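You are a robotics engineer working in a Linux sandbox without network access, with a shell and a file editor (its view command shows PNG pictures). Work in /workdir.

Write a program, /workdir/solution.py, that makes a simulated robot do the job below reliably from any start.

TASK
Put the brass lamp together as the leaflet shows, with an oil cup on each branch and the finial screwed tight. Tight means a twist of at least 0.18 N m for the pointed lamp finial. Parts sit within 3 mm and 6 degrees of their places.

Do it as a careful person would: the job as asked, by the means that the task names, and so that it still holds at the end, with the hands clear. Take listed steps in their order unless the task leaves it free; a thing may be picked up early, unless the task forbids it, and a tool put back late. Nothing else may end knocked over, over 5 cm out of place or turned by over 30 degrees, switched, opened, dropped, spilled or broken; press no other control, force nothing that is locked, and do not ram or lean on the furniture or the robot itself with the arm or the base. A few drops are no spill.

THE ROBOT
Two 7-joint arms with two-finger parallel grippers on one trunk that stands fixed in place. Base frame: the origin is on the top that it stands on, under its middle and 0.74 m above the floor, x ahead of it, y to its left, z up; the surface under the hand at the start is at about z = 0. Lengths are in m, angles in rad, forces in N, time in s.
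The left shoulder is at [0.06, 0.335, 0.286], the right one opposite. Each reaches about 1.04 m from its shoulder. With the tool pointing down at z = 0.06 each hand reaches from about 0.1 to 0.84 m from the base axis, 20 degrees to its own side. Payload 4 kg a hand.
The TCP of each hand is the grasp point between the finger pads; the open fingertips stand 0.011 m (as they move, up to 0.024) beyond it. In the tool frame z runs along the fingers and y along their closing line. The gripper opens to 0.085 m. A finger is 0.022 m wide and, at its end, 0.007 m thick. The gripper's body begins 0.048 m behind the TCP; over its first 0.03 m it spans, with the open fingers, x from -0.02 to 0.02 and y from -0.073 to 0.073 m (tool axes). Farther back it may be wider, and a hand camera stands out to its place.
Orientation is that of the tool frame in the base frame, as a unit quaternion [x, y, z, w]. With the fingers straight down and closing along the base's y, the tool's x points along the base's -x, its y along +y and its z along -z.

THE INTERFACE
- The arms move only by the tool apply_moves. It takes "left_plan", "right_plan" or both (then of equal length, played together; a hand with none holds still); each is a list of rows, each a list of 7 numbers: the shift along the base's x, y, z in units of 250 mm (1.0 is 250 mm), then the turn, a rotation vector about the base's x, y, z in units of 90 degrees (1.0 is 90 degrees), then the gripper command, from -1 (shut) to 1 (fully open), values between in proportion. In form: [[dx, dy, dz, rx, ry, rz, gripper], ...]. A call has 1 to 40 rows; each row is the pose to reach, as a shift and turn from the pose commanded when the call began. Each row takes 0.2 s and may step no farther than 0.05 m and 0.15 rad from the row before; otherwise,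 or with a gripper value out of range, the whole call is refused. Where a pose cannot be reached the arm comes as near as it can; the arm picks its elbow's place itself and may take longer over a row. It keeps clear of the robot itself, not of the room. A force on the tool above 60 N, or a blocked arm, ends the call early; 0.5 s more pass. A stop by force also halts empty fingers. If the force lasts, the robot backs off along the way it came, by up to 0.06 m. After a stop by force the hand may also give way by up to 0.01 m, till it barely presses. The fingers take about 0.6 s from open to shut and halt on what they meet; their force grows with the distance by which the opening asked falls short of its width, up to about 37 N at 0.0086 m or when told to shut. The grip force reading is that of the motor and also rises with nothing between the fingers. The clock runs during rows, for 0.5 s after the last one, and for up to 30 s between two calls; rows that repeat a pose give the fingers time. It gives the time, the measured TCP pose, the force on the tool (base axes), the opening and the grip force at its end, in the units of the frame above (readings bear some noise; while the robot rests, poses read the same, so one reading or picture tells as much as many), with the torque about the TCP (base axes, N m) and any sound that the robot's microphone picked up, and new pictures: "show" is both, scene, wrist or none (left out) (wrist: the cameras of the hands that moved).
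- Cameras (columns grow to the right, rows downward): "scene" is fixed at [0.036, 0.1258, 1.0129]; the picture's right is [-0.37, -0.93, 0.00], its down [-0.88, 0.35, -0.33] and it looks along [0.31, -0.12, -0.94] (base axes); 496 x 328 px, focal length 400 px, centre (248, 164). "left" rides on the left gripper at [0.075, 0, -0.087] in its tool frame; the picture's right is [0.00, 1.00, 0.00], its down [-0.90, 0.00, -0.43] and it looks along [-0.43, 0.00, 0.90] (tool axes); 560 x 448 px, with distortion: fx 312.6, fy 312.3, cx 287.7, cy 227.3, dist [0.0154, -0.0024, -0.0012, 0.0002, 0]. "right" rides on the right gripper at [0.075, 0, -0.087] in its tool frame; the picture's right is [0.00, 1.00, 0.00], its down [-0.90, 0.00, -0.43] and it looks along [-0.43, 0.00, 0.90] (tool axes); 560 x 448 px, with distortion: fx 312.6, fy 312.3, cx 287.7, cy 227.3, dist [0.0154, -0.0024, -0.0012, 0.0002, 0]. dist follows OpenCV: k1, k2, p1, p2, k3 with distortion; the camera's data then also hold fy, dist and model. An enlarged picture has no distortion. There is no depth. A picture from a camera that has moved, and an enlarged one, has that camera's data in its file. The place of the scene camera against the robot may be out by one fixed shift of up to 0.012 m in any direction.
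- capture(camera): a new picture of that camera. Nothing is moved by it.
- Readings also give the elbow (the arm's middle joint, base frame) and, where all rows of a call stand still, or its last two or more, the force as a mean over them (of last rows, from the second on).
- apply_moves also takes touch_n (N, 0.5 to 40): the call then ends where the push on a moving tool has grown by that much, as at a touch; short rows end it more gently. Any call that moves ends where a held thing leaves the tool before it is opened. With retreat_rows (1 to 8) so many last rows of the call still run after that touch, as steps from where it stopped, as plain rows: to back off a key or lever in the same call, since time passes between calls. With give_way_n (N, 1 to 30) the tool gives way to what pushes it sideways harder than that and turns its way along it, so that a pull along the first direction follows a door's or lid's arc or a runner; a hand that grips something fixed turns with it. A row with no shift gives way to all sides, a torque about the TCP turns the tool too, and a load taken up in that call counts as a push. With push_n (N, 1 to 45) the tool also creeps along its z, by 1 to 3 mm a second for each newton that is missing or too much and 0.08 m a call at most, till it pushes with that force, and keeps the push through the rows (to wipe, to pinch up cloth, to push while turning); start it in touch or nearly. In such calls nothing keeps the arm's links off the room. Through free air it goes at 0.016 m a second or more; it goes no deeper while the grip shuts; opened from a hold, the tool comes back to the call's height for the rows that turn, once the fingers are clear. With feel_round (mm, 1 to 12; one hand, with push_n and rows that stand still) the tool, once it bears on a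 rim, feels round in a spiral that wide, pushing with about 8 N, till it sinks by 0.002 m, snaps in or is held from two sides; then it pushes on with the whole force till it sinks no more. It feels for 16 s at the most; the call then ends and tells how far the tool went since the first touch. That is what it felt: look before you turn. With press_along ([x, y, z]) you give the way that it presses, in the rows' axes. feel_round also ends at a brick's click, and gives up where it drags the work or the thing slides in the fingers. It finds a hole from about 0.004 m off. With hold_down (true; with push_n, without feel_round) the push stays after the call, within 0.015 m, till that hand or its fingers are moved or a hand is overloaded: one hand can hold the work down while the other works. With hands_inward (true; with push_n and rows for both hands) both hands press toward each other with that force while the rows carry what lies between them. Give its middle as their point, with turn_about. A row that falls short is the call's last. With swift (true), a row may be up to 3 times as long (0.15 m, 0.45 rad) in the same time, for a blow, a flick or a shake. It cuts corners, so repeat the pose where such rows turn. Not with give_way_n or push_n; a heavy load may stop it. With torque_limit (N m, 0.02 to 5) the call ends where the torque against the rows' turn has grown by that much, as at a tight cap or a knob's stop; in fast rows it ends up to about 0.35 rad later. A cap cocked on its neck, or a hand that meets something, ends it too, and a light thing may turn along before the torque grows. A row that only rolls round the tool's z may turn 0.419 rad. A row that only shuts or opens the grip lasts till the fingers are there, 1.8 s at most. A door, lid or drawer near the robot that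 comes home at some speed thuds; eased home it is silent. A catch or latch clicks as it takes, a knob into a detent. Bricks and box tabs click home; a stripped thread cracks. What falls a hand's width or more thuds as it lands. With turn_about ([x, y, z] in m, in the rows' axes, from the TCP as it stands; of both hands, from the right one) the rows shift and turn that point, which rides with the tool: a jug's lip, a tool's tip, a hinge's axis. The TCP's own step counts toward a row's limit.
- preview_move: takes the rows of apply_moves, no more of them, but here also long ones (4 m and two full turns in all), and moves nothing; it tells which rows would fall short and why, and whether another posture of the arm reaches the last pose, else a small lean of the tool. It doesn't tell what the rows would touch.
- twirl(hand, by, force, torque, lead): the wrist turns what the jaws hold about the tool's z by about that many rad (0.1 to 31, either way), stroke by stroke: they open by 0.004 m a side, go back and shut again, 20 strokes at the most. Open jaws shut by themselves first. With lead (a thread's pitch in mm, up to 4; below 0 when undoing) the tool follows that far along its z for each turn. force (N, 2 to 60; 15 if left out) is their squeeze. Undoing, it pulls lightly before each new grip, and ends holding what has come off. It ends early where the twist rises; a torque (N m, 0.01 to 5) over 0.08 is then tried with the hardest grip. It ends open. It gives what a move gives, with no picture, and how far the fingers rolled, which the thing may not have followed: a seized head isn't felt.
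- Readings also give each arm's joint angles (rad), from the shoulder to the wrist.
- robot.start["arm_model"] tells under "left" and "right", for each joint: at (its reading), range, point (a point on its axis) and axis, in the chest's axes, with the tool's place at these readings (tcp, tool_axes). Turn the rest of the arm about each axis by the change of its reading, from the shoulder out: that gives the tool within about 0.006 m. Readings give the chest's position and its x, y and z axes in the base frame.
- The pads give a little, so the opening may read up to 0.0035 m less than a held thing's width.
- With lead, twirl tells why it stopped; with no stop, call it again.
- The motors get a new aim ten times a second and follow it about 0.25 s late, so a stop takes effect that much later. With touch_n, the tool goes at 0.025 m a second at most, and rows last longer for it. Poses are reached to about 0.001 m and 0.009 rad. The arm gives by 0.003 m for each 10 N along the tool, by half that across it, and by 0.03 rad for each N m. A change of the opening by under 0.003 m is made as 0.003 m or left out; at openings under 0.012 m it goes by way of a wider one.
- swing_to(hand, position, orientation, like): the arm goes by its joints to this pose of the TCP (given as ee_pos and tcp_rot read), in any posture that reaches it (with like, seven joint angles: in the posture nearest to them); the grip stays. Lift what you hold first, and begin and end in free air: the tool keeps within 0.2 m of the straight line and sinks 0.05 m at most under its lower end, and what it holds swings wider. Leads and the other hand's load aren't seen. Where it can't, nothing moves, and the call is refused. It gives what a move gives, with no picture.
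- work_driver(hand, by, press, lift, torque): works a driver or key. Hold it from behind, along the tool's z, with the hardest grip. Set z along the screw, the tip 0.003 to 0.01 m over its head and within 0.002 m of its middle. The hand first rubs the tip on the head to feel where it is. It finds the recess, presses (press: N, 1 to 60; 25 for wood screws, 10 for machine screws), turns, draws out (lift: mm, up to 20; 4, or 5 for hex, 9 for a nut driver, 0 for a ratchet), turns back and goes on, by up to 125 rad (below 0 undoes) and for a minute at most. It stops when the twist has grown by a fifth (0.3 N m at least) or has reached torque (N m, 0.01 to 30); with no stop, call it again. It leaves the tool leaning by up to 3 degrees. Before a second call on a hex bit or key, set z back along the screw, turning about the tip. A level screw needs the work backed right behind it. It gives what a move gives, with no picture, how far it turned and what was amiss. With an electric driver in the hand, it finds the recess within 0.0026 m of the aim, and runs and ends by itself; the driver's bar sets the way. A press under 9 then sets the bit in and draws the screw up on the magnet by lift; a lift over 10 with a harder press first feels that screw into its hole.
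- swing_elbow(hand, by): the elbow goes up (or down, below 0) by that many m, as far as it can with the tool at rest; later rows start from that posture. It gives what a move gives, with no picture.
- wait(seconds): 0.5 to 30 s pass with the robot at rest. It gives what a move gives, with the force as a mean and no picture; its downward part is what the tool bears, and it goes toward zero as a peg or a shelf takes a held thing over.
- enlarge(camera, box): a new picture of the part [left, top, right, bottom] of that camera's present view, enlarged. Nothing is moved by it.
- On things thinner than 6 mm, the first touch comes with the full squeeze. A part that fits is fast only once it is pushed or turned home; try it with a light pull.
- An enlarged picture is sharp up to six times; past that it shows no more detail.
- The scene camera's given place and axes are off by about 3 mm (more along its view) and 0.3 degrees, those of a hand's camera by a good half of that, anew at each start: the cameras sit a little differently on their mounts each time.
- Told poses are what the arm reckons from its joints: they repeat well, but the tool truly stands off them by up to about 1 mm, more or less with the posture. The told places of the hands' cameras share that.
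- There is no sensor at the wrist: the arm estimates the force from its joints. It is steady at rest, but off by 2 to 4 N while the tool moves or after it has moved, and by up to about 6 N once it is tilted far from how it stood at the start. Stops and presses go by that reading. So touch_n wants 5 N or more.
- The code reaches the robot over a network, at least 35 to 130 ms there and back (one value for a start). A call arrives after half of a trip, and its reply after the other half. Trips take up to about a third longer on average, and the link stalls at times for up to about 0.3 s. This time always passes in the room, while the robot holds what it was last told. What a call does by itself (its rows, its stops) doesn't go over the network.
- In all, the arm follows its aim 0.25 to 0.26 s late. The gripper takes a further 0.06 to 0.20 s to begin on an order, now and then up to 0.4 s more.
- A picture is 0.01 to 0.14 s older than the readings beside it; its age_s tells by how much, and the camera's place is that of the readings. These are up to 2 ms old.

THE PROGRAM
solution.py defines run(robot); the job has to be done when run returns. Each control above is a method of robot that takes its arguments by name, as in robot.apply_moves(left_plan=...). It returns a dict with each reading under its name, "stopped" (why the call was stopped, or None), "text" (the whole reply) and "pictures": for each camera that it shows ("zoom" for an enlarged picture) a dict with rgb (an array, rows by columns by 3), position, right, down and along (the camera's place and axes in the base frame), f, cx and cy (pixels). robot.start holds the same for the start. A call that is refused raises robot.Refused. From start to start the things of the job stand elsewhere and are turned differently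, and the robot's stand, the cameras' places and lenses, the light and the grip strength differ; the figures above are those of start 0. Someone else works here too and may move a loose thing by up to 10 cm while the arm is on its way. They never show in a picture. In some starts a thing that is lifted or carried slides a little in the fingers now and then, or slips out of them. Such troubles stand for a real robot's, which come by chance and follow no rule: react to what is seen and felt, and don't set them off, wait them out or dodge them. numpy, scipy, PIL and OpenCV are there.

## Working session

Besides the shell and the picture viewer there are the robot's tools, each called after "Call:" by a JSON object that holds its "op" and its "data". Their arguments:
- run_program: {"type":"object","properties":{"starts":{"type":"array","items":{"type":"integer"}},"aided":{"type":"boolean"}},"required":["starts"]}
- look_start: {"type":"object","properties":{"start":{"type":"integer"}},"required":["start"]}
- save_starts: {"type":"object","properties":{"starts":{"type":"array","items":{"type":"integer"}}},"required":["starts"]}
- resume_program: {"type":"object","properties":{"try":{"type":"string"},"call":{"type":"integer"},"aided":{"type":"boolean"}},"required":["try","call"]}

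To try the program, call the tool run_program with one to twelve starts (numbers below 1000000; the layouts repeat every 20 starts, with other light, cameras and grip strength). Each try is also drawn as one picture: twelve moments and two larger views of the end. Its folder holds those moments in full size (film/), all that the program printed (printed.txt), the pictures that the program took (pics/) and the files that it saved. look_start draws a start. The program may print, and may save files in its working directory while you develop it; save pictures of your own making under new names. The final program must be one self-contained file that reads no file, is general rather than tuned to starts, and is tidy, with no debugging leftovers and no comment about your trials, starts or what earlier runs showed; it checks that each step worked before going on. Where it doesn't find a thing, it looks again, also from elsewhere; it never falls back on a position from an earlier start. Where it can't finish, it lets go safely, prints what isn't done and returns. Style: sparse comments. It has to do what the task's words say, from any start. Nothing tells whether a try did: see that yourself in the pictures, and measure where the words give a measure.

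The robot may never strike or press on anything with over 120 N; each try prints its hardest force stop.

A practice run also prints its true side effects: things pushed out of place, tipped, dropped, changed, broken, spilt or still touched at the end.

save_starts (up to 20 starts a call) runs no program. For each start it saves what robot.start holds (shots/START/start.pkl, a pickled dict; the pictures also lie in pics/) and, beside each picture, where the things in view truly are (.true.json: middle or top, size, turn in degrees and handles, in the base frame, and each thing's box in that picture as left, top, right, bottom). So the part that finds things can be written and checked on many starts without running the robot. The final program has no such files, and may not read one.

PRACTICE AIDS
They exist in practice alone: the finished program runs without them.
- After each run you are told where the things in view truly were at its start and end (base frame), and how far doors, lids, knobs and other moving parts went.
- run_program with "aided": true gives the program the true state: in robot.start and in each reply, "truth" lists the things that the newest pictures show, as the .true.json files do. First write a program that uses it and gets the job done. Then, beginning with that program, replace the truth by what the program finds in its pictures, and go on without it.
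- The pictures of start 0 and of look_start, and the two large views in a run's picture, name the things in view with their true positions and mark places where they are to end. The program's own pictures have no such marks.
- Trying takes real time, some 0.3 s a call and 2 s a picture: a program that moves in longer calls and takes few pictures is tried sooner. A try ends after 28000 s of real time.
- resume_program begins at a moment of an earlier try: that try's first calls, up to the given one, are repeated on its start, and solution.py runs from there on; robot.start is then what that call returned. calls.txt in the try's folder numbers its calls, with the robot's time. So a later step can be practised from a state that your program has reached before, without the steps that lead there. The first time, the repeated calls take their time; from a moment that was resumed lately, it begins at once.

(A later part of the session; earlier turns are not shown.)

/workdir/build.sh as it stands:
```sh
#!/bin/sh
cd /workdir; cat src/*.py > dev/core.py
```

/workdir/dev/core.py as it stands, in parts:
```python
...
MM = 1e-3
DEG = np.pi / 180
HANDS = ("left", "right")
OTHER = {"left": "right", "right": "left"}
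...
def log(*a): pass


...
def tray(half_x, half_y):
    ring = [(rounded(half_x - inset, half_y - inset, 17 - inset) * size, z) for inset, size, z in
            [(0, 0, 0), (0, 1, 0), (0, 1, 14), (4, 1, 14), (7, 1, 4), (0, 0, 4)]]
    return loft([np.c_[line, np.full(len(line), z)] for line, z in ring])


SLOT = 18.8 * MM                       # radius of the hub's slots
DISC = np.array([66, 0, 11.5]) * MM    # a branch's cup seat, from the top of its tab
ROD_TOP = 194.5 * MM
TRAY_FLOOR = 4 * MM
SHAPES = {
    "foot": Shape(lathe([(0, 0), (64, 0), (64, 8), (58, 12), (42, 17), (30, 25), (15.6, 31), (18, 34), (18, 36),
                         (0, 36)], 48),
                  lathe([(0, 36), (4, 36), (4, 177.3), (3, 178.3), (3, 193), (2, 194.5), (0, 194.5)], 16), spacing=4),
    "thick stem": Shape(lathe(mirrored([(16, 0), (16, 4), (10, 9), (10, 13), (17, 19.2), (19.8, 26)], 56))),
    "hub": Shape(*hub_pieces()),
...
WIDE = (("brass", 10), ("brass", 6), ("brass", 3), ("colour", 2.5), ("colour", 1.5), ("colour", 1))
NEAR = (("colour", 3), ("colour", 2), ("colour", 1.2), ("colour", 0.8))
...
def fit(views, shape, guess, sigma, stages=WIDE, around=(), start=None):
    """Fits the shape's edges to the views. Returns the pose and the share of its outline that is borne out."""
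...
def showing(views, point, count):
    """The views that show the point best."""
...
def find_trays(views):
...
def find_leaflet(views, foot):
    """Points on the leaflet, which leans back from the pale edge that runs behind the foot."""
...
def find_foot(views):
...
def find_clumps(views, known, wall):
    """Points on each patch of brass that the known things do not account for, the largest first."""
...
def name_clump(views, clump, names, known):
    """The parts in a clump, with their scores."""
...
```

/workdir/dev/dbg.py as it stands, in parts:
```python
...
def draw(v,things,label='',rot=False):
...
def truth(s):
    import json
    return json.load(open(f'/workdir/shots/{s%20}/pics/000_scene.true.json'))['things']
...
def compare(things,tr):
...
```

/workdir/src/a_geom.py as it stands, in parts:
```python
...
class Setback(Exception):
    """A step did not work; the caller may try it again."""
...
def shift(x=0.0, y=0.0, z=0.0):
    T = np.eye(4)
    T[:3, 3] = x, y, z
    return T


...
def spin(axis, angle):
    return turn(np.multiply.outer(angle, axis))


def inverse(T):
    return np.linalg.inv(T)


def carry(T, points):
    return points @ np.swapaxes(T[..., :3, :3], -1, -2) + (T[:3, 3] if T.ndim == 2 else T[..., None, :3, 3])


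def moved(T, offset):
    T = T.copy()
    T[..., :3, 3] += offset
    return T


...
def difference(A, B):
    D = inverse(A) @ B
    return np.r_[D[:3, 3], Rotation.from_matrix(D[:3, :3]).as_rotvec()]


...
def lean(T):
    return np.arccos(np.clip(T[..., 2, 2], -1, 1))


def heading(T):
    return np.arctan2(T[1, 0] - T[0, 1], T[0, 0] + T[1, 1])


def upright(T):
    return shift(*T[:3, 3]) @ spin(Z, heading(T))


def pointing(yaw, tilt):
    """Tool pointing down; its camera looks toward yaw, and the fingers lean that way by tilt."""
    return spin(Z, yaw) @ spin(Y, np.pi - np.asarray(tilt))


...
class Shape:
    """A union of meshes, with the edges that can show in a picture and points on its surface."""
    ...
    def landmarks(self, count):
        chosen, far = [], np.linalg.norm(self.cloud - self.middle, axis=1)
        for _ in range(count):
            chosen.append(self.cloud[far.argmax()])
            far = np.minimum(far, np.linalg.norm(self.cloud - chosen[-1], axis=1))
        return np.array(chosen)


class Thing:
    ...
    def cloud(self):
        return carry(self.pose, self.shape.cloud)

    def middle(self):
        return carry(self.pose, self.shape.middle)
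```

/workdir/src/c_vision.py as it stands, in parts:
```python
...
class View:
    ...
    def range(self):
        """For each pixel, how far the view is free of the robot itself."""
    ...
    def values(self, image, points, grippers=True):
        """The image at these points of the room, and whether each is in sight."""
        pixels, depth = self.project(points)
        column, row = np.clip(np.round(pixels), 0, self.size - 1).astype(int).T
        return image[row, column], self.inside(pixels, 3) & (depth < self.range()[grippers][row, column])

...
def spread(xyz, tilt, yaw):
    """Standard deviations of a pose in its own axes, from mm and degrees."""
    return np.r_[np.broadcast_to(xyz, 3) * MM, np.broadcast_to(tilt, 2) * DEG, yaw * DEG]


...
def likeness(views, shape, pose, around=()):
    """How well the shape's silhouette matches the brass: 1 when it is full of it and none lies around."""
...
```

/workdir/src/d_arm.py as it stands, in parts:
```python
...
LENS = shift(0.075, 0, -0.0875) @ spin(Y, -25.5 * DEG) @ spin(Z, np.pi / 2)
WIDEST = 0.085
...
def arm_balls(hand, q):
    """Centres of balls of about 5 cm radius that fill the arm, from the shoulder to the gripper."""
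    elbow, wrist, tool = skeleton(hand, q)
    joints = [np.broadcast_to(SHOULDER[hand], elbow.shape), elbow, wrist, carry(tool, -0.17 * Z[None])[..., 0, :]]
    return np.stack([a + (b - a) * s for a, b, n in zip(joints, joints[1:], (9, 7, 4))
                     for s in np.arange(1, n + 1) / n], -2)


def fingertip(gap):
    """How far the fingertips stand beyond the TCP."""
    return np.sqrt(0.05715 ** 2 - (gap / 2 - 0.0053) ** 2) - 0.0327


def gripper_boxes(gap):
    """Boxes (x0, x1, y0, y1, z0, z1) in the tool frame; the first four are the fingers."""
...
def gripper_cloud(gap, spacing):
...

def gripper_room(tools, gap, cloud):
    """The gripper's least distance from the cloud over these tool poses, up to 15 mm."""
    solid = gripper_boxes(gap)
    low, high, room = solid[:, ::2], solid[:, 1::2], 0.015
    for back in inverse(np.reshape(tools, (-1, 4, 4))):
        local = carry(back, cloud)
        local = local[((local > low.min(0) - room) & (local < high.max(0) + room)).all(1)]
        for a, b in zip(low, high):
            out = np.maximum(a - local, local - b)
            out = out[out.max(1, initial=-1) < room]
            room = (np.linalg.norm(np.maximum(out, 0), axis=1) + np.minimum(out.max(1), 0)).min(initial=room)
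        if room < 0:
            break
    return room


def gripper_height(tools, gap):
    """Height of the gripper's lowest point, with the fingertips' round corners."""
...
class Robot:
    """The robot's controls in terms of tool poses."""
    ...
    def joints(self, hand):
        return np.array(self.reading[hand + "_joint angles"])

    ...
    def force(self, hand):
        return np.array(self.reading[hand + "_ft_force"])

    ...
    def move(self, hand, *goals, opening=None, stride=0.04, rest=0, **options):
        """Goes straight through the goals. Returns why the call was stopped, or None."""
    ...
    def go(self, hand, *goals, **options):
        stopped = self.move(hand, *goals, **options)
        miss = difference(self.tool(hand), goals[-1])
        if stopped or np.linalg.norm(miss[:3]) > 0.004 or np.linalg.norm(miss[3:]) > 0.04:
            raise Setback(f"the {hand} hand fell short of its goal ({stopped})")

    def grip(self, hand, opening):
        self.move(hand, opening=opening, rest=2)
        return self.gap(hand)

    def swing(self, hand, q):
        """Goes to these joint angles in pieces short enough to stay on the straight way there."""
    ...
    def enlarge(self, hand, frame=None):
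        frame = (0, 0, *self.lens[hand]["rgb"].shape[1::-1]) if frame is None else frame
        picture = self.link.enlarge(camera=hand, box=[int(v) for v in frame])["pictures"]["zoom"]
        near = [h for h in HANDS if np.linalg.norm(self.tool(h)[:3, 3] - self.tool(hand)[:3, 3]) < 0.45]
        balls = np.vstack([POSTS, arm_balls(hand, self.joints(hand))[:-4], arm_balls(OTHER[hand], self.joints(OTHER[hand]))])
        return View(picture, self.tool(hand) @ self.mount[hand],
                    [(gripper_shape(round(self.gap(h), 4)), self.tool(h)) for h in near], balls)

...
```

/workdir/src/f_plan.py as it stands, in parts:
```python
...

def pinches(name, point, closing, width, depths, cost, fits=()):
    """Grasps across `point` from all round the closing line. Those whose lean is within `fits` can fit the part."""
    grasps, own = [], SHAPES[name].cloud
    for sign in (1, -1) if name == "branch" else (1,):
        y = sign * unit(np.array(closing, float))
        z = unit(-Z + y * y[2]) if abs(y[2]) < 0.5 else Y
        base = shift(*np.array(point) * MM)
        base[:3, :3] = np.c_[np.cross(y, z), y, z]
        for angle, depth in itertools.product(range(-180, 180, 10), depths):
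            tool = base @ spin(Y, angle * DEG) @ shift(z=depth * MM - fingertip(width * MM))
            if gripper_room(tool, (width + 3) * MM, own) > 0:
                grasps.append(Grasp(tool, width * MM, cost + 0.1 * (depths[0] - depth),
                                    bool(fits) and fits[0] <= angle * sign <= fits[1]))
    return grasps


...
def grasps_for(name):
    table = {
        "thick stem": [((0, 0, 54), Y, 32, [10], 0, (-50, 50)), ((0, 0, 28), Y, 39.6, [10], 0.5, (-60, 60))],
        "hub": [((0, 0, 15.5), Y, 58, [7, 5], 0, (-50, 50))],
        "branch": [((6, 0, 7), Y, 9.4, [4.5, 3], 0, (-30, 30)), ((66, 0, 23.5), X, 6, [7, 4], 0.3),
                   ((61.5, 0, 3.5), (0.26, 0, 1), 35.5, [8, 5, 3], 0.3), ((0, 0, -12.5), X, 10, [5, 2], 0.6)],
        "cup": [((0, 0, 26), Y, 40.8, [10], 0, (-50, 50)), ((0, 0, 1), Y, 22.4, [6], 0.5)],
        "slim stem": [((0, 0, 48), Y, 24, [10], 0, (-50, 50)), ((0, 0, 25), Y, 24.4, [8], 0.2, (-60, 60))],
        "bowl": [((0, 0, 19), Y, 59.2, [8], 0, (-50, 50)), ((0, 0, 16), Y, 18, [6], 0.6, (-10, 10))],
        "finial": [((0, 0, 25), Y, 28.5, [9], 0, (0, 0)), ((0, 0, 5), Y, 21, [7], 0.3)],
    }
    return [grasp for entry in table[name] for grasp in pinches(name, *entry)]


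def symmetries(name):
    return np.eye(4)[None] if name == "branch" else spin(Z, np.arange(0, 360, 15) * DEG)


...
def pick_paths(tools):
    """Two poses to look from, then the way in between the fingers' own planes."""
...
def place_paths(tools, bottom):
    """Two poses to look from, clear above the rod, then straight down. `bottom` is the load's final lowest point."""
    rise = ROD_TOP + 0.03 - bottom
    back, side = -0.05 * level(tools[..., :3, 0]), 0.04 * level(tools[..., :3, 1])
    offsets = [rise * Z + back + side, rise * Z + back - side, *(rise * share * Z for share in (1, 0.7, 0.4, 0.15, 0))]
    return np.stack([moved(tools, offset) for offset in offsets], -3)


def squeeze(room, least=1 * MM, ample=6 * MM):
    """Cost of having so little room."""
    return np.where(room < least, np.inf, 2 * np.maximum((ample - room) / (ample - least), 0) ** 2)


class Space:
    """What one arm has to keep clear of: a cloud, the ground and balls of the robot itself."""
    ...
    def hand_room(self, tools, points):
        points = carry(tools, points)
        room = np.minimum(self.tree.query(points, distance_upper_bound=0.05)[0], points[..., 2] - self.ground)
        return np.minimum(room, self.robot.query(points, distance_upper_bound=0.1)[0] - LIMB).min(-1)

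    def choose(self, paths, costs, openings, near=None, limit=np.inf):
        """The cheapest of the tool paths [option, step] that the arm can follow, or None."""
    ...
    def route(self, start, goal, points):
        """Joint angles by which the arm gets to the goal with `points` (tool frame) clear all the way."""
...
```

```bash
cd /workdir; python - <<'E'
s=open('src/f_plan.py').read()
s=s.replace("def pinches(name, point, closing, width, depths, cost, fits=()):","def pinches(name, point, closing, width, depths, cost, fits=(), asides=(0,)):")
s=s.replace("for angle, depth in itertools.product(range(-180, 180, 10), depths):","for angle, depth, aside in itertools.product(range(-180, 180, 10), depths, asides):")
s=s.replace("shift(z=depth * MM - fingertip(width * MM))","shift(aside * MM, 0, depth * MM - fingertip(width * MM))")
s=s.replace("((66, 0, 23.5), X, 6, [7, 4], 0.3),","((66, 0, 17.3), X, 6, [7, 4], 0.3, (), (-5.2, 5.2)),")
s=s.replace("((0, 0, -12.5), X, 10, [5, 2], 0.6)]","((0, 0, -7), X, 10, [5, 2], 0.6, (), (-5.5, 5.5))]")
open('src/f_plan.py','w').write(s)
E
sed -i 's/((66, 0, 17.3), X, 6, \[7, 4\], 0.3, (), (-5.2, 5.2))/((66, 0, 17.5), X, 6, [7, 5, 3.5], 0.3, (), (-5.5, 5.5))/' src/f_plan.py
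python - <<'E'
s=open('/workdir/src/f_plan.py').read()
s=s.replace('''def gripper_room''','''def gripper_room''')
open('/workdir/src/f_plan.py','w').write(s)
s=open('/workdir/src/d_arm.py').read()
s=s.replace('''def gripper_room(tools, gap, cloud):
    """The gripper's least distance from the cloud over these tool poses, up to 15 mm."""
    solid = gripper_boxes(gap)
''','''def gripper_room(tools, gap, cloud):
    """The gripper's least distance from the cloud over these tool poses, up to 15 mm."""
    solid = gripper_boxes(gap)
    solid = np.r_[solid[:2] + np.array([0, 0, 0, 0, 0, -2.5]) * MM, solid[:2] + np.array([2.5, -2.5, 0, 0, 0, 0]) * MM, solid[2:]]
''')
open('/workdir/src/d_arm.py','w').write(s)
E
cat > src/g_job.py <<'E'

# ---------------------------------------------------------------- the job

ORDER = ["thick stem", "hub", *["branch"] * 5, *["cup"] * 5, "slim stem", "bowl", "finial"]
SEAT = {"thick stem": 36, "hub": 92, "slim stem": 112, "bowl": 162, "finial": 182}   # mm above the foot's sole
SIDE = {"left": 1, "right": -1}
SPOTS = {"left": [(0.36, 0.08), (0.36, 0.26), (0.36, 0.44), (0.2, 0.52), (0.22, 0.3), (0.2, 0.1)],
         "right": [(0.36, -0.1), (0.36, -0.3), (0.36, -0.52), (0.2, -0.55), (0.22, -0.33), (0.2, -0.12)]}
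HEADROOM = 0.27   # nothing on the table stands higher


class Job:
    def __init__(self, link):
        self.robot = Robot(link)
        self.trays, self.lamp, self.loose, self.wall = [], [], [], None
        self.held = {}        # hand: (thing, its pose in the tool frame)
        self.parked = set()

    # ------------------------------------------------------------ room and travel

    def space(self, hand, without=None, other=True):
        robot, balls = self.robot, []
        if other:
            tool = robot.tool(OTHER[hand])
            balls = [arm_balls(OTHER[hand], robot.joints(OTHER[hand])),
                     carry(tool, np.array([[0, 0.03, -0.07], [0, -0.03, -0.07], [0.06, 0, -0.11], [0, 0, -0.12]]))]
        if self.wall is None:
            return Space(hand, np.zeros((1, 3)), HEADROOM, balls)
        clouds = [self.wall] + [tray.cloud()[tray.cloud()[:, 2] > 0.005] for tray in self.trays]
        clouds += [thing.cloud() for thing in self.lamp + self.loose if thing is not without]
        if other:
            clouds.append(carry(tool, self.bulk(OTHER[hand], 0.008)))
        return Space(hand, np.vstack(clouds), 0.0, balls)

    def floor(self, point):
        inside = [(np.abs(carry(inverse(tray.pose), point)) < tray.shape.points.max(0))[:2].all() for tray in self.trays]
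        return TRAY_FLOOR * any(inside)

    def bulk(self, hand, spacing=0.025):
        """Points on the gripper and on what it holds, in the tool frame."""
        points = gripper_cloud(round(self.robot.gap(hand), 3), spacing)
        if hand in self.held:
            thing, inside = self.held[hand]
            points = np.r_[points, carry(inside, thing.shape.landmarks(40))]
        return points

    def travel(self, plan):
        """Brings the hand to the start of a planned path, in the posture planned."""
        robot, hand = self.robot, plan.hand
        self.parked.discard(hand)
        for q in self.space(hand).route(robot.joints(hand), plan.joints[0], self.bulk(hand)):
            robot.swing(hand, q)
        robot.go(hand, plan.path[0], rest=1)

    def reach(self, hand, tools, costs=0):
        """Brings the hand to one of these poses in free air."""
        space = self.space(hand)
        costs = costs + squeeze(space.hand_room(tools, self.bulk(hand)), 0.01, 0.04)
        plan = space.choose(tools[:, None], costs, [[self.robot.gap(hand)]] * len(tools), self.robot.joints(hand))
        if plan is None:
            raise Setback(f"the {hand} hand cannot get there")
        self.travel(plan)

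    def park(self, hand):
        if hand not in self.parked:
            self.reach(hand, moved(pointing(np.arange(0, 360, 20) * DEG, 0), [0.36, 0.64 * SIDE[hand], 0.38]))
            self.parked.add(hand)

    def overlook(self, hand, x, y):
        """Brings the camera high over this spot, looking down and back toward the robot."""
        yaws, tilts = np.array(list(itertools.product([180, 160, 200, 135, 225], [-10, -20, 0]))).T
        tools = pointing(yaws * DEG, tilts * DEG)
        self.park(OTHER[hand])
        self.reach(hand, moved(tools, [x, y, 0.44] - carry(tools, LENS[None, :3, 3])[:, 0]),
                   np.abs(yaws - 180) / 40 + np.abs(tilts + 10) / 20)

    # ------------------------------------------------------------ survey

    def calibrate(self):
        for hand in HANDS:
            self.robot.go(hand, moved(self.robot.tool(hand), (0.36 - self.robot.tool(hand)[2, 3]) * Z), opening=WIDEST)
        for hand in HANDS:
            for attempt in itertools.count():
                try:
                    self.robot.calibrate(hand)
                    break
                except Setback:
                    if attempt == 3:
                        raise
                    self.overlook(hand, *SPOTS[hand][attempt + 1])

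    def survey(self, offset=(0, 0)):
        """Finds the trays, the leaflet, the foot and the parts that are still loose."""
        robot, stops = self.robot, []
        for hand in HANDS:
            for spot in SPOTS[hand]:
                try:
                    self.overlook(hand, *np.add(spot, offset))
                    stops.append((hand, np.add(spot, offset), robot.enlarge(hand)))
                except Setback as setback:
                    log(setback, spot)
        views = [view for _, _, view in stops]
        if not self.lamp:
            foot = find_foot(views)
            if foot is None:
                raise Setback("the lamp's foot is not to be seen")
            self.lamp = [foot]
        self.trays = find_trays(views)
        self.wall = find_leaflet(views, self.lamp[0].pose[:3, 3])
        clumps = find_clumps(views, self.lamp, self.wall)
        zooms = [[] for _ in clumps]
        for hand, spot, view in stops[::-1]:
            wanted = [k for k, clump in enumerate(clumps) if view in showing(views, clump.mean(0), 3)]
            if wanted:
                self.overlook(hand, *spot)
            for k in wanted:
                zooms[k].append(robot.look(hand, np.r_[clumps[k] * [1, 1, 0], clumps[k] + 0.02 * Z], 0.02))
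        dump("survey", views, clumps, zooms)
        lacking = collections.Counter(ORDER[len(self.lamp) - 1:])
        lacking.subtract(thing.name for thing, _ in self.held.values())
        found = []
        for clump, near in zip(clumps, zooms):
            found += name_clump(near, clump, list(+lacking), self.trays + self.lamp + [thing for thing, _ in found])
        found.sort(key=lambda pair: -pair[1])
        self.loose = [thing for name in +lacking for thing in [t for t, _ in found if t.name == name][:lacking[name]]]
        for thing in self.loose:
            stand(thing)

    def near(self, thing):
        return [other for other in self.trays + self.lamp + self.loose if other is not thing
                and np.linalg.norm(other.middle() - thing.middle()) < other.shape.radius + 0.07]

    def load(self, hand):
        return [Thing(thing.name, self.robot.tool(hand) @ inside) for thing, inside in [self.held[hand]]] if hand in self.held else []

    def look(self, hand, points, margin=0.008):
        view = self.robot.look(hand, points, margin)
        view.hiding += self.load(hand)
        return view

    # ------------------------------------------------------------ planning

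    def places(self, name):
        """Where such a part may go: (pose, what carries it)."""
        foot, hub = self.lamp[0], self.lamp[min(2, len(self.lamp) - 1)]
        if name == "branch":
            places = [(shift(*hub.pose[:3, 3]) @ spin(Z, heading(hub.pose) + k * 72 * DEG) @ shift(SLOT, 0, 20 * MM), hub)
                      for k in range(5)]
        elif name == "cup":
            places = [(upright(thing.pose @ shift(*DISC)), thing) for thing in self.lamp if thing.name == "branch"]
        else:
            places = [(upright(foot.pose @ shift(z=SEAT[name] * MM)), foot)]
        return [(pose, carrier) for pose, carrier in places if not any(
            thing.name == name and np.linalg.norm(thing.pose[:3, 3] - pose[:3, 3]) < 0.01 for thing in self.lamp)]

    def plan_placing(self, space, name, tool, width, near=None):
        """How to bring the part to a place with the tool at that pose on it; the plan's choice is (place, turn)."""
        options = [(place, turned) for place in self.places(name) for turned in symmetries(name)]
        poses = np.array([place[0] @ turned for place, turned in options])
        bottom = poses[0, 2, 3] + SHAPES[name].points[:, 2].min()
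        costs = np.zeros(len(poses))
        if name == "hub":
            costs += 0
        plan = space.choose(place_paths(poses @ tool, bottom), costs, [openings(width)] * len(poses), near)
        return plan and plan._replace(choice=options[plan.choice])

    def placing_costs(self, hand, name):
        space = self.space(hand, other=False)
        plans = [self.plan_placing(space, name, grasp.tool, grasp.width) if grasp.fits else None
                 for grasp in grasps_for(name)]
        return np.array([plan.cost if plan else np.inf for plan in plans])

    def plan_picking(self, hand, thing, costs, limit):
        """The best way to take the thing, given a cost for each of its grasps; the plan's choice is the grasp."""
        grasps = grasps_for(thing.name)
        options = [(grasp._replace(tool=turned @ grasp.tool), grasp.cost + cost) for grasp, cost in zip(grasps, costs)
                   if cost + grasp.cost < limit for turned in symmetries(thing.name)]
        options = [option for option in options if (thing.pose @ option[0].tool)[2, 2] < -0.5]
        if not options:
            return None
        tools = thing.pose @ np.array([grasp.tool for grasp, _ in options])
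        height = np.array([min(gripper_height(tool, grasp.width + spare) for spare in (0, 0.014))
                           for tool, (grasp, _) in zip(tools, options)]) - self.floor(thing.middle())
        costs = np.array([cost for _, cost in options]) + 0.3 * squeeze(height, 0.7 * MM, 3 * MM) + 0.4 * (np.pi - lean(tools)) ** 2
        usable = np.nonzero(costs < limit)[0]
        plan = self.space(hand, thing, False).choose(pick_paths(tools[usable]), costs[usable],
                                                     [openings(options[k][0].width) for k in usable],
                                                     self.robot.joints(hand), limit)
        return plan and plan._replace(choice=options[usable[plan.choice]][0])

    def plan_fetching(self, thing, placing):
        """The best way to take the thing so that this hand, or the other after it, can fit it."""
        best = None
        for relay, hand in itertools.product((False, True), HANDS):
            limit = best.cost if best else 12
            if relay and limit > RELAY:
                costs = RELAY + relay_costs(thing.name, placing[OTHER[hand]])
            else:
                costs = placing[hand] + np.where(relay, np.inf, 0)
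            best = self.plan_picking(hand, thing, costs, limit) or best
        return best

    # ------------------------------------------------------------ picking

    def refit(self, thing, views):
        """Brings the thing's pose up to date from close views."""
        around = self.near(thing)
        sigma = spread([3, 3, 1.5], 1, 4) if lean(thing.pose) < 3 * DEG and thing.name != "branch" else spread(3, 5, 5)
        pose, score = max((fit(views, thing.shape, thing.pose, sigma, stages, around) for stages in (NEAR, WIDE[:3] + NEAR[1:])),
                          key=lambda result: result[1])
        like = likeness(views, thing.shape, pose, around)
        log("refit", thing.name, score, like, difference(thing.pose, pose) * [1e3, 1e3, 1e3, 57, 57, 57])
        dump("refit", views, [(thing.shape, pose, around)])
        if score * like < 0.2:
            raise Setback(f"the {thing.name} is not where it was")
        thing.pose = pose

    def feel(self, hand, thing, inside):
        """Finds how the thing sits in the hand."""
        robot = self.robot
        if robot.gap(hand) < 0.002:
            self.held.pop(hand, None)
            raise Setback(f"the {thing.name} is not in the {hand} hand")
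        tool = robot.tool(hand)
        view = robot.look(hand, carry(tool @ inside, thing.shape.points), 0.008)
        pose, score = fit([view], thing.shape, tool @ inside, spread(1.5, 4, 4), NEAR)
        log("feel", thing.name, robot.gap(hand), score, difference(tool @ inside, pose) * [1e3, 1e3, 1e3, 57, 57, 57])
        dump("feel", [view], [(thing.shape, pose)])
        self.held[hand] = thing, inverse(tool) @ pose
        return view

    def pick(self, thing, plan):
        robot, hand, grasp = self.robot, plan.hand, plan.choice
        self.park(OTHER[hand])
        robot.move(hand, opening=plan.opening)
        self.travel(plan)
        views = [robot.look(hand, carry(thing.pose, thing.shape.points), 0.012)]
        robot.go(hand, plan.path[1], rest=1)
        views.append(robot.look(hand, carry(thing.pose, thing.shape.points), 0.012))
        self.refit(thing, views)
        path = pick_paths(thing.pose @ grasp.tool)
        robot.go(hand, path[2], path[3])
        stopped = robot.move(hand, path[4], touch_n=8, rest=1)
        gap = robot.grip(hand, 0)
        log("grip", stopped, gap, grasp.width, robot.reading[hand + "_grip_force"], robot.force(hand))
        inside = inverse(robot.tool(hand)) @ thing.pose
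        self.loose.remove(thing)
        self.held[hand] = thing, inside
        robot.move(hand, moved(robot.tool(hand), 0.03 * Z), stride=0.01)
        robot.move(hand, moved(robot.tool(hand), 0.06 * Z), rest=1)
        self.feel(hand, thing, inside)

    # ------------------------------------------------------------ fitting

    def follow_lamp(self, views):
        """Brings the lamp's pose up to date from these views."""
        foot = self.lamp[0]
        whole = Shape(*((carry(inverse(foot.pose) @ thing.pose, thing.shape.points) / MM, thing.shape.faces)
                        for thing in self.lamp), spacing=20)
        pose, score = fit(views, whole, foot.pose, spread([3, 3, 0.7], 0.15, 3), [("colour", r) for r in (6, 4, 2.5, 1.5, 1)])
        log("lamp", score, difference(foot.pose, pose) * [1e3, 1e3, 1e3, 57, 57, 57])
        dump("lamp", views, [(whole, pose)])
        change = pose @ inverse(foot.pose)
        for thing in self.lamp:
            thing.pose = change @ thing.pose

    def place(self, hand):
        robot = self.robot
        thing, inside = self.held[hand]
        self.park(OTHER[hand])
        plan = self.plan_placing(self.space(hand), thing.name, inverse(inside), robot.gap(hand), robot.joints(hand))
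        if plan is None:
            raise Setback(f"the {thing.name} cannot be fitted as it is held")
        (seat, carrier), turned = plan.choice
        relative = inverse(upright(carrier.pose)) @ seat @ turned
        log("place", hand, plan.cost, plan.opening, plan.joints[0])
        self.travel(plan)
        whole, close = [], []
        for pose in plan.path[:2]:
            robot.go(hand, pose, rest=1)
            whole.append(self.look(hand, np.vstack([part.cloud() for part in self.lamp])))
            if carrier.name != "foot":
                close.append(self.look(hand, carrier.cloud()))
        self.follow_lamp(whole)
        if close:
            self.refit(carrier, close)
        seat = min((pose for pose, _ in self.places(thing.name)), key=lambda pose: np.linalg.norm(pose[:3, 3] - seat[:3, 3]))
        seat = seat @ spin(Z, heading(upright(carrier.pose) @ relative) - heading(seat))
        entry = {"branch": 0.0196, "cup": 0.0095}.get(thing.name, ROD_TOP + self.lamp[0].pose[2, 3] - seat[2, 3])
        robot.go(hand, moved(seat, (plan.path[2][2, 3] - plan.path[-1][2, 3]) * Z) @ inverse(inside))
        self.feel(hand, thing, inside)
        for _ in range(2):
            robot.go(hand, moved(seat, (entry + 0.005) * Z) @ inverse(self.held[hand][1]), rest=1)
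            self.feel(hand, *self.held[hand])
        final = seat @ inverse(self.held[hand][1])
        robot.go(hand, moved(final, (entry + 0.003) * Z), rest=1)
        stopped = robot.move(hand, final, touch_n=8, rest=1)
        log("down", stopped, difference(final, robot.tool(hand)) * [1e3, 1e3, 1e3, 57, 57, 57], robot.force(hand))
        if thing.name == "finial":
            return
        self.feel(hand, *self.held[hand])
        thing.pose = robot.tool(hand) @ self.held[hand][1]
        log("held at", difference(seat, thing.pose) * [1e3, 1e3, 1e3, 57, 57, 57])
        robot.grip(hand, plan.opening)
        del self.held[hand]
        self.lamp.append(thing)
        robot.go(hand, moved(robot.tool(hand), 0.02 * Z), stride=0.01)
        robot.go(hand, plan.path[2], rest=1)
        views = [robot.look(hand, thing.cloud())]
        robot.go(hand, plan.path[0], rest=1)
        views.append(robot.look(hand, thing.cloud()))
        self.refit(thing, views)
        log("placed", thing.name, difference(seat, thing.pose) * [1e3, 1e3, 1e3, 57, 57, 57])

    def step(self, name):
        placing = {hand: self.placing_costs(hand, name) for hand in HANDS}
        plans = [(self.plan_fetching(thing, placing), thing) for thing in self.loose if thing.name == name]
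        plan, thing = min((pair for pair in plans if pair[0]), key=lambda pair: pair[0].cost)
        log("pick", name, plan.hand, plan.cost, plan.opening, plan.choice[1:], (np.pi - lean(plan.path[-1])) / DEG, plan.joints[0])
        self.pick(thing, plan)
        hand = plan.hand
        if not plan.choice.fits or not np.isfinite(placing[hand]).any():
            hand = self.relay(hand)
        self.place(hand)


RELAY = 2.5


def relay_costs(name, placing):
    return np.full(len(placing), np.inf)


def openings(width):
    return [min(width + spare, WIDEST) for spare in (0.014, 0.007)]


def stand(thing):
    """Turns the model of a part that is alike at both ends so that its z does not point down."""
    if thing.name in ("thick stem", "slim stem", "hub") and thing.pose[2, 2] < 0:
        thing.pose = thing.pose @ shift(z=2 * thing.shape.middle[2]) @ spin(X, np.pi)


def dump(*a): pass
E
cat > dev/run.py <<'E'
"""dev harness: logging, dumps, checkpoints"""
import sys,time,os,pickle,traceback,json
sys.path.insert(0,'/workdir/dev')
import dbg,core
from dbg import *
class Link:
    def __init__(s,l,n=0): s._l=l; s.n=n; s.start=l.start; s.Refused=l.Refused; s.clock=0
    def __getattr__(s,k):
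        def f(**a):
            s.n+=1; r=getattr(s._l,k)(**a); s.clock=r.get('clock',s.clock)
            if r.get('stopped'): core.log('STOP',k,r['stopped'])
            return r
        return f
def fmt(x):
    if isinstance(x,(float,np.floating)): return f'{x:.4g}'
    if isinstance(x,np.ndarray): return np.array2string(x,precision=3 if abs(x).max()<1 else 2,suppress_small=True,max_line_width=300)
    if isinstance(x,tuple): return '('+' '.join(map(fmt,x))+')'
    return str(x)
def setup(link,n=0,pics=True):
    L=Link(link,n); f=open('log.txt','w',buffering=1); t0=time.time()
    core.log=lambda *a: print(f'[{L.n} {L.clock:.0f}s {time.time()-t0:.0f}r]',*map(fmt,a),file=f)
    os.makedirs('d',exist_ok=True)
    def dump(name,views,*rest):
        if name=='survey':
            al=views+[v for z in rest[1] for v in z]; cs=[v.cache for v in al]
            for v in al: v.cache={}
            pickle.dump((views,*rest),open(f'survey{L.n}.pkl','wb'))
            for v,c in zip(al,cs): v.cache=c
        elif pics:
            try: cv2.imwrite(f'd/{L.n:04d}_{name}.jpg',np.hstack([cv2.resize(draw(v,[tuple(t) for t in rest[0]],f'{L.n} {name}'),(560,448)) for v in views]))
            except Exception as e: core.log('dump failed',e)
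    core.dump=dump
    return L
def save(job,tag):
    l=job.robot.link; job.robot.link=None
    pickle.dump((l.n,job),open(f'state_{tag}.pkl','wb')); job.robot.link=l; core.log('STATE',tag,l.n)
def restore(link,path):
    n,job=pickle.load(open(path,'rb')); job.robot.link=setup(link,n)
    for t in job.trays+job.lamp+job.loose+[t for t,_ in job.held.values()]: t.shape=SHAPES[t.name]
    new=core.Job(job.robot.link) if 'left' in link.start.get('pictures',{}) else None
    return job
def guard(f):
    try: f()
    except Exception: core.log(traceback.format_exc()); print(traceback.format_exc()[-300:])
E
cat > solution.py <<'E'
import sys; sys.path.insert(0,'/workdir/dev')
from run import *
def run(link):
    job=Job(setup(link))
    def f():
        job.calibrate(); job.survey(); save(job,'s')
        st=int(os.getcwd().split('start')[-1]); core.log('MISS',compare(job.lamp+job.loose,truth(st)))
        for k,name in enumerate(ORDER[:2]):
            job.step(name); save(job,k)
    guard(f)
E
./build.sh; python -c "import solution"
```

```text
(no output)
```

Call:
{"op": "run_program", "data": {"starts": [0]}}

```text
start 0: the program ran to its end; ended at 158 s after 93 calls; force stops 0; side effects: none; picture: runs/009_start0/film.png
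truly, at the start (base frame, m): lamp foot middle [0.292, 0.084, 0.097], turned 23.0 degrees; thick lamp stem middle [0.234, -0.11, 0.032], turned 169.0 degrees; five-slot lamp hub middle [0.146, -0.201, 0.01], turned 13.0 degrees; slim lamp stem middle [0.346, -0.261, 0.029], turned 150.0 degrees; wide oil bowl middle [0.248, -0.312, 0.014], turned -90.0 degrees; lamp branch middle [0.258, 0.422, 0.021], turned 177.0 degrees; small oil cup middle [0.354, -0.179, 0.018], turned 85.0 degrees; lamp branch middle [0.404, 0.369, 0.026], turned 6.0 degrees; small oil cup middle [0.283, -0.196, 0.018], turned 101.0 degrees; lamp branch middle [0.293, 0.329, 0.013], turned 76.0 degrees; small oil cup middle [0.333, -0.332, 0.018], turned -90.0 degrees; lamp branch middle [0.208, 0.293, 0.019], turned 8.0 degrees; small oil cup middle [0.391, -0.059, 0.014], turned 98.0 degrees; lamp branch middle [0.409, 0.269, 0.014], turned 143.0 degrees; small oil cup middle [0.418, -0.302, 0.018], turned -90.0 degrees; pointed lamp finial middle [0.441, -0.215, 0.019], turned -106.0 degrees
truly, at the end (base frame, m): lamp foot middle [0.292, 0.084, 0.097], turned 23.0 degrees; thick lamp stem middle [0.234, -0.11, 0.032], turned 169.0 degrees; five-slot lamp hub middle [0.146, -0.201, 0.01], turned 13.0 degrees; slim lamp stem middle [0.346, -0.261, 0.029], turned 150.0 degrees; wide oil bowl middle [0.248, -0.312, 0.014], turned -90.0 degrees; lamp branch middle [0.258, 0.422, 0.021], turned 177.0 degrees; small oil cup middle [0.354, -0.179, 0.018], turned 85.0 degrees; lamp branch middle [0.404, 0.369, 0.026], turned 6.0 degrees; small oil cup middle [0.283, -0.196, 0.018], turned 101.0 degrees; lamp branch middle [0.293, 0.329, 0.013], turned 76.0 degrees; small oil cup middle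 [0.333, -0.332, 0.018], turned -90.0 degrees; lamp branch middle [0.208, 0.293, 0.019], turned 8.0 degrees; small oil cup middle [0.391, -0.059, 0.014], turned 98.0 degrees; lamp branch middle [0.409, 0.269, 0.014], turned 143.0 degrees; small oil cup middle [0.418, -0.302, 0.018], turned -90.0 degrees; pointed lamp finial middle [0.441, -0.215, 0.019], turned -106.0 degrees
 like=piece.tolist(),
                        orientation=Rotation.from_matrix(goal[:3, :3]).as_quat().tolist())
  File "/workdir/dev/core.py", line 664, in call
    raise Setback(f"{control} was refused: {refusal}") from None
core.Setback: swing_to was refused: it found no way there; nothing moved
```

```bash
cd /workdir; cat runs/009_start0/log.txt | cut -c1-250; tail -5 runs/009_start0/calls.txt | cut -c1-420
```

```text
[4 2s 2r] calibrate left 0.8105 [ 0.11  0.7  -2.06  0.06  0.73  2.54]
[6 2s 4r] calibrate right 0.8404 [ 0.28 -0.59  2.89  0.22  0.26  2.25]
[93 158s 74r] Traceback (most recent call last):
  File "/workdir/dev/run.py", line 43, in guard
    try: f()
         ~^^
  File "solution.py", line 6, in f
    job.calibrate(); job.survey(); save(job,'s')
                     ~~~~~~~~~~^^
  File "/workdir/dev/core.py", line 1163, in survey
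    self.overlook(hand, *spot)
    ~~~~~~~~~~~~~^^^^^^^^^^^^^
  File "/workdir/dev/core.py", line 1122, in overlook
    self.reach(hand, moved(tools, [x, y, 0.44] - carry(tools, LENS[None, :3, 3])[:, 0]),
    ~~~~~~~~~~^^^^^^^^^^^^^^^^^^^^^^^^^^^^^^^^^^^^^^^^^^^^^^^^^^^^^^^^^^^^^^^^^^^^^^^^^^
               np.abs(yaws - 180) / 40 + np.abs(tilts + 10) / 20)
               ^^^^^^^^^^^^^^^^^^^^^^^^^^^^^^^^^^^^^^^^^^^^^^^^^^
  File "/workdir/dev/core.py", line 1110, in reach
    self.travel(plan)
    ~~~~~~~~~~~^^^^^^
  File "/workdir/dev/core.py", line 1100, in travel
    robot.swing(hand, q)
    ~~~~~~~~~~~^^^^^^^^^
  File "/workdir/dev/core.py", line 705, in swing
    stopped = self.call("swing_to", hand=hand, position=goal[:3, 3].tolist(), like=piece.tolist(),
                        orientation=Rotation.from_matrix(goal[:3, :3]).as_quat().tolist())
  File "/workdir/dev/core.py", line 664, in call
    raise Setback(f"{control} was refused: {refusal}") from None
core.Setback: swing_to was refused: it found no way there; nothing moved

88 154.1 s enlarge
89 154.2 s enlarge
90 154.3 s enlarge
91 154.4 s enlarge
92 157.7 s swing_to
```

```bash
cd /workdir; python - <<'E'
s=open('dev/run.py').read()
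s=s.replace('''            s.n+=1; r=getattr(s._l,k)(**a); s.clock=r.get('clock',s.clock)
''','''            s.n+=1; t=s.clock; h=a.get('hand') or ('left' if 'left_plan' in a else 'right')
            try: r=getattr(s._l,k)(**a)
            except s.Refused as e:
                s.n-=1; core.log('REFUSED',k,h,str(e)[:100],np.array(s.last[h+'_joint angles']),np.array(a.get('like',[0])),np.array(s.last[core.OTHER[h]+'_joint angles'])); raise
            s.clock=r.get('clock',s.clock)
            if 'clock' in r:
                s.last=r
                print(s.n,k,h,f'{s.clock-t:.1f}s',fmt(np.array(r[h+'_ee_pos'])),fmt(np.array(r[h+'_joint angles'])),'F',fmt(np.array(r[h+'_ft_force'])),'gap',r[h+'_finger_gap'],'dq '+fmt(np.abs(np.array(a['like'])-r[h+'_joint angles']).max()) if 'like' in a else {x:y for x,y in a.items() if 'plan' not in x},file=s.tr)
                if 'ound' in r['text']: core.log('SOUND',[x for x in r['text'].splitlines() if 'ound' in x])
''').replace("s.clock=0\n","s.clock=0; s.last=l.start; s.tr=open('trace.txt','w',buffering=1)\n")
s=s.replace("core.log(traceback.format_exc()); print(traceback.format_exc()[-300:])","e=sys.exc_info()[1]; core.log('EXC',repr(e),' < '.join(f'{x.name}:{x.lineno}' for x in traceback.extract_tb(e.__traceback__)[::-1])); print(repr(e)[:200])")
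s=s.replace("    new=core.Job(job.robot.link) if 'left' in link.start.get('pictures',{}) else None\n","")
open('dev/run.py','w').write(s)
s=open('src/g_job.py').read()
s=s.replace('''            if wanted:
                self.overlook(hand, *spot)
''','''            if wanted:
                try:
                    self.overlook(hand, *spot)
                except Setback:
                    continue
''')
open('src/g_job.py','w').write(s)
E
./build.sh
```

```text
(no output)
```

Call:
{"op": "run_program", "data": {"starts": [0]}}

```text
start 0: the program ran to its end; ended at 370 s after 244 calls; force stops 0; side effects: none; picture: runs/010_start0/film.png
truly, at the start (base frame, m): lamp foot middle [0.292, 0.084, 0.097], turned 23.0 degrees; thick lamp stem middle [0.234, -0.11, 0.032], turned 169.0 degrees; five-slot lamp hub middle [0.146, -0.201, 0.01], turned 13.0 degrees; slim lamp stem middle [0.346, -0.261, 0.029], turned 150.0 degrees; wide oil bowl middle [0.248, -0.312, 0.014], turned -90.0 degrees; lamp branch middle [0.258, 0.422, 0.021], turned 177.0 degrees; small oil cup middle [0.354, -0.179, 0.018], turned 85.0 degrees; lamp branch middle [0.404, 0.369, 0.026], turned 6.0 degrees; small oil cup middle [0.283, -0.196, 0.018], turned 101.0 degrees; lamp branch middle [0.293, 0.329, 0.013], turned 76.0 degrees; small oil cup middle [0.333, -0.332, 0.018], turned -90.0 degrees; lamp branch middle [0.208, 0.293, 0.019], turned 8.0 degrees; small oil cup middle [0.391, -0.059, 0.014], turned 98.0 degrees; lamp branch middle [0.409, 0.269, 0.014], turned 143.0 degrees; small oil cup middle [0.418, -0.302, 0.018], turned -90.0 degrees; pointed lamp finial middle [0.441, -0.215, 0.019], turned -106.0 degrees
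truly, at the end (base frame, m): lamp foot middle [0.292, 0.084, 0.097], turned 23.0 degrees; five-slot lamp hub middle [0.293, 0.084, 0.102], turned 4.0 degrees; slim lamp stem middle [0.346, -0.261, 0.029], turned 150.0 degrees; wide oil bowl middle [0.248, -0.312, 0.014], turned -90.0 degrees; lamp branch middle [0.258, 0.422, 0.021], turned 177.0 degrees; small oil cup middle [0.354, -0.179, 0.018], turned 86.0 degrees; lamp branch middle [0.404, 0.369, 0.026], turned 6.0 degrees; small oil cup middle [0.283, -0.196, 0.018], turned 101.0 degrees; lamp branch middle [0.293, 0.329, 0.013], turned 76.0 degrees; small oil cup middle [0.333, -0.332, 0.018], turned -90.0 degrees; lamp branch middle [0.208, 0.293, 0.019], turned 8.0 degrees; small oil cup middle [0.391, -0.059, 0.014], turned 98.0 degrees; lamp branch middle [0.409, 0.269, 0.014], turned 143.0 degrees; small oil cup middle [0.418, -0.302, 0.018], turned -90.0 degrees; pointed lamp finial middle [0.439, -0.215, 0.019], turned -149.0 degrees; brass parts tray middle [0.333, -0.222, 0.007], turned -90.0 degrees
```

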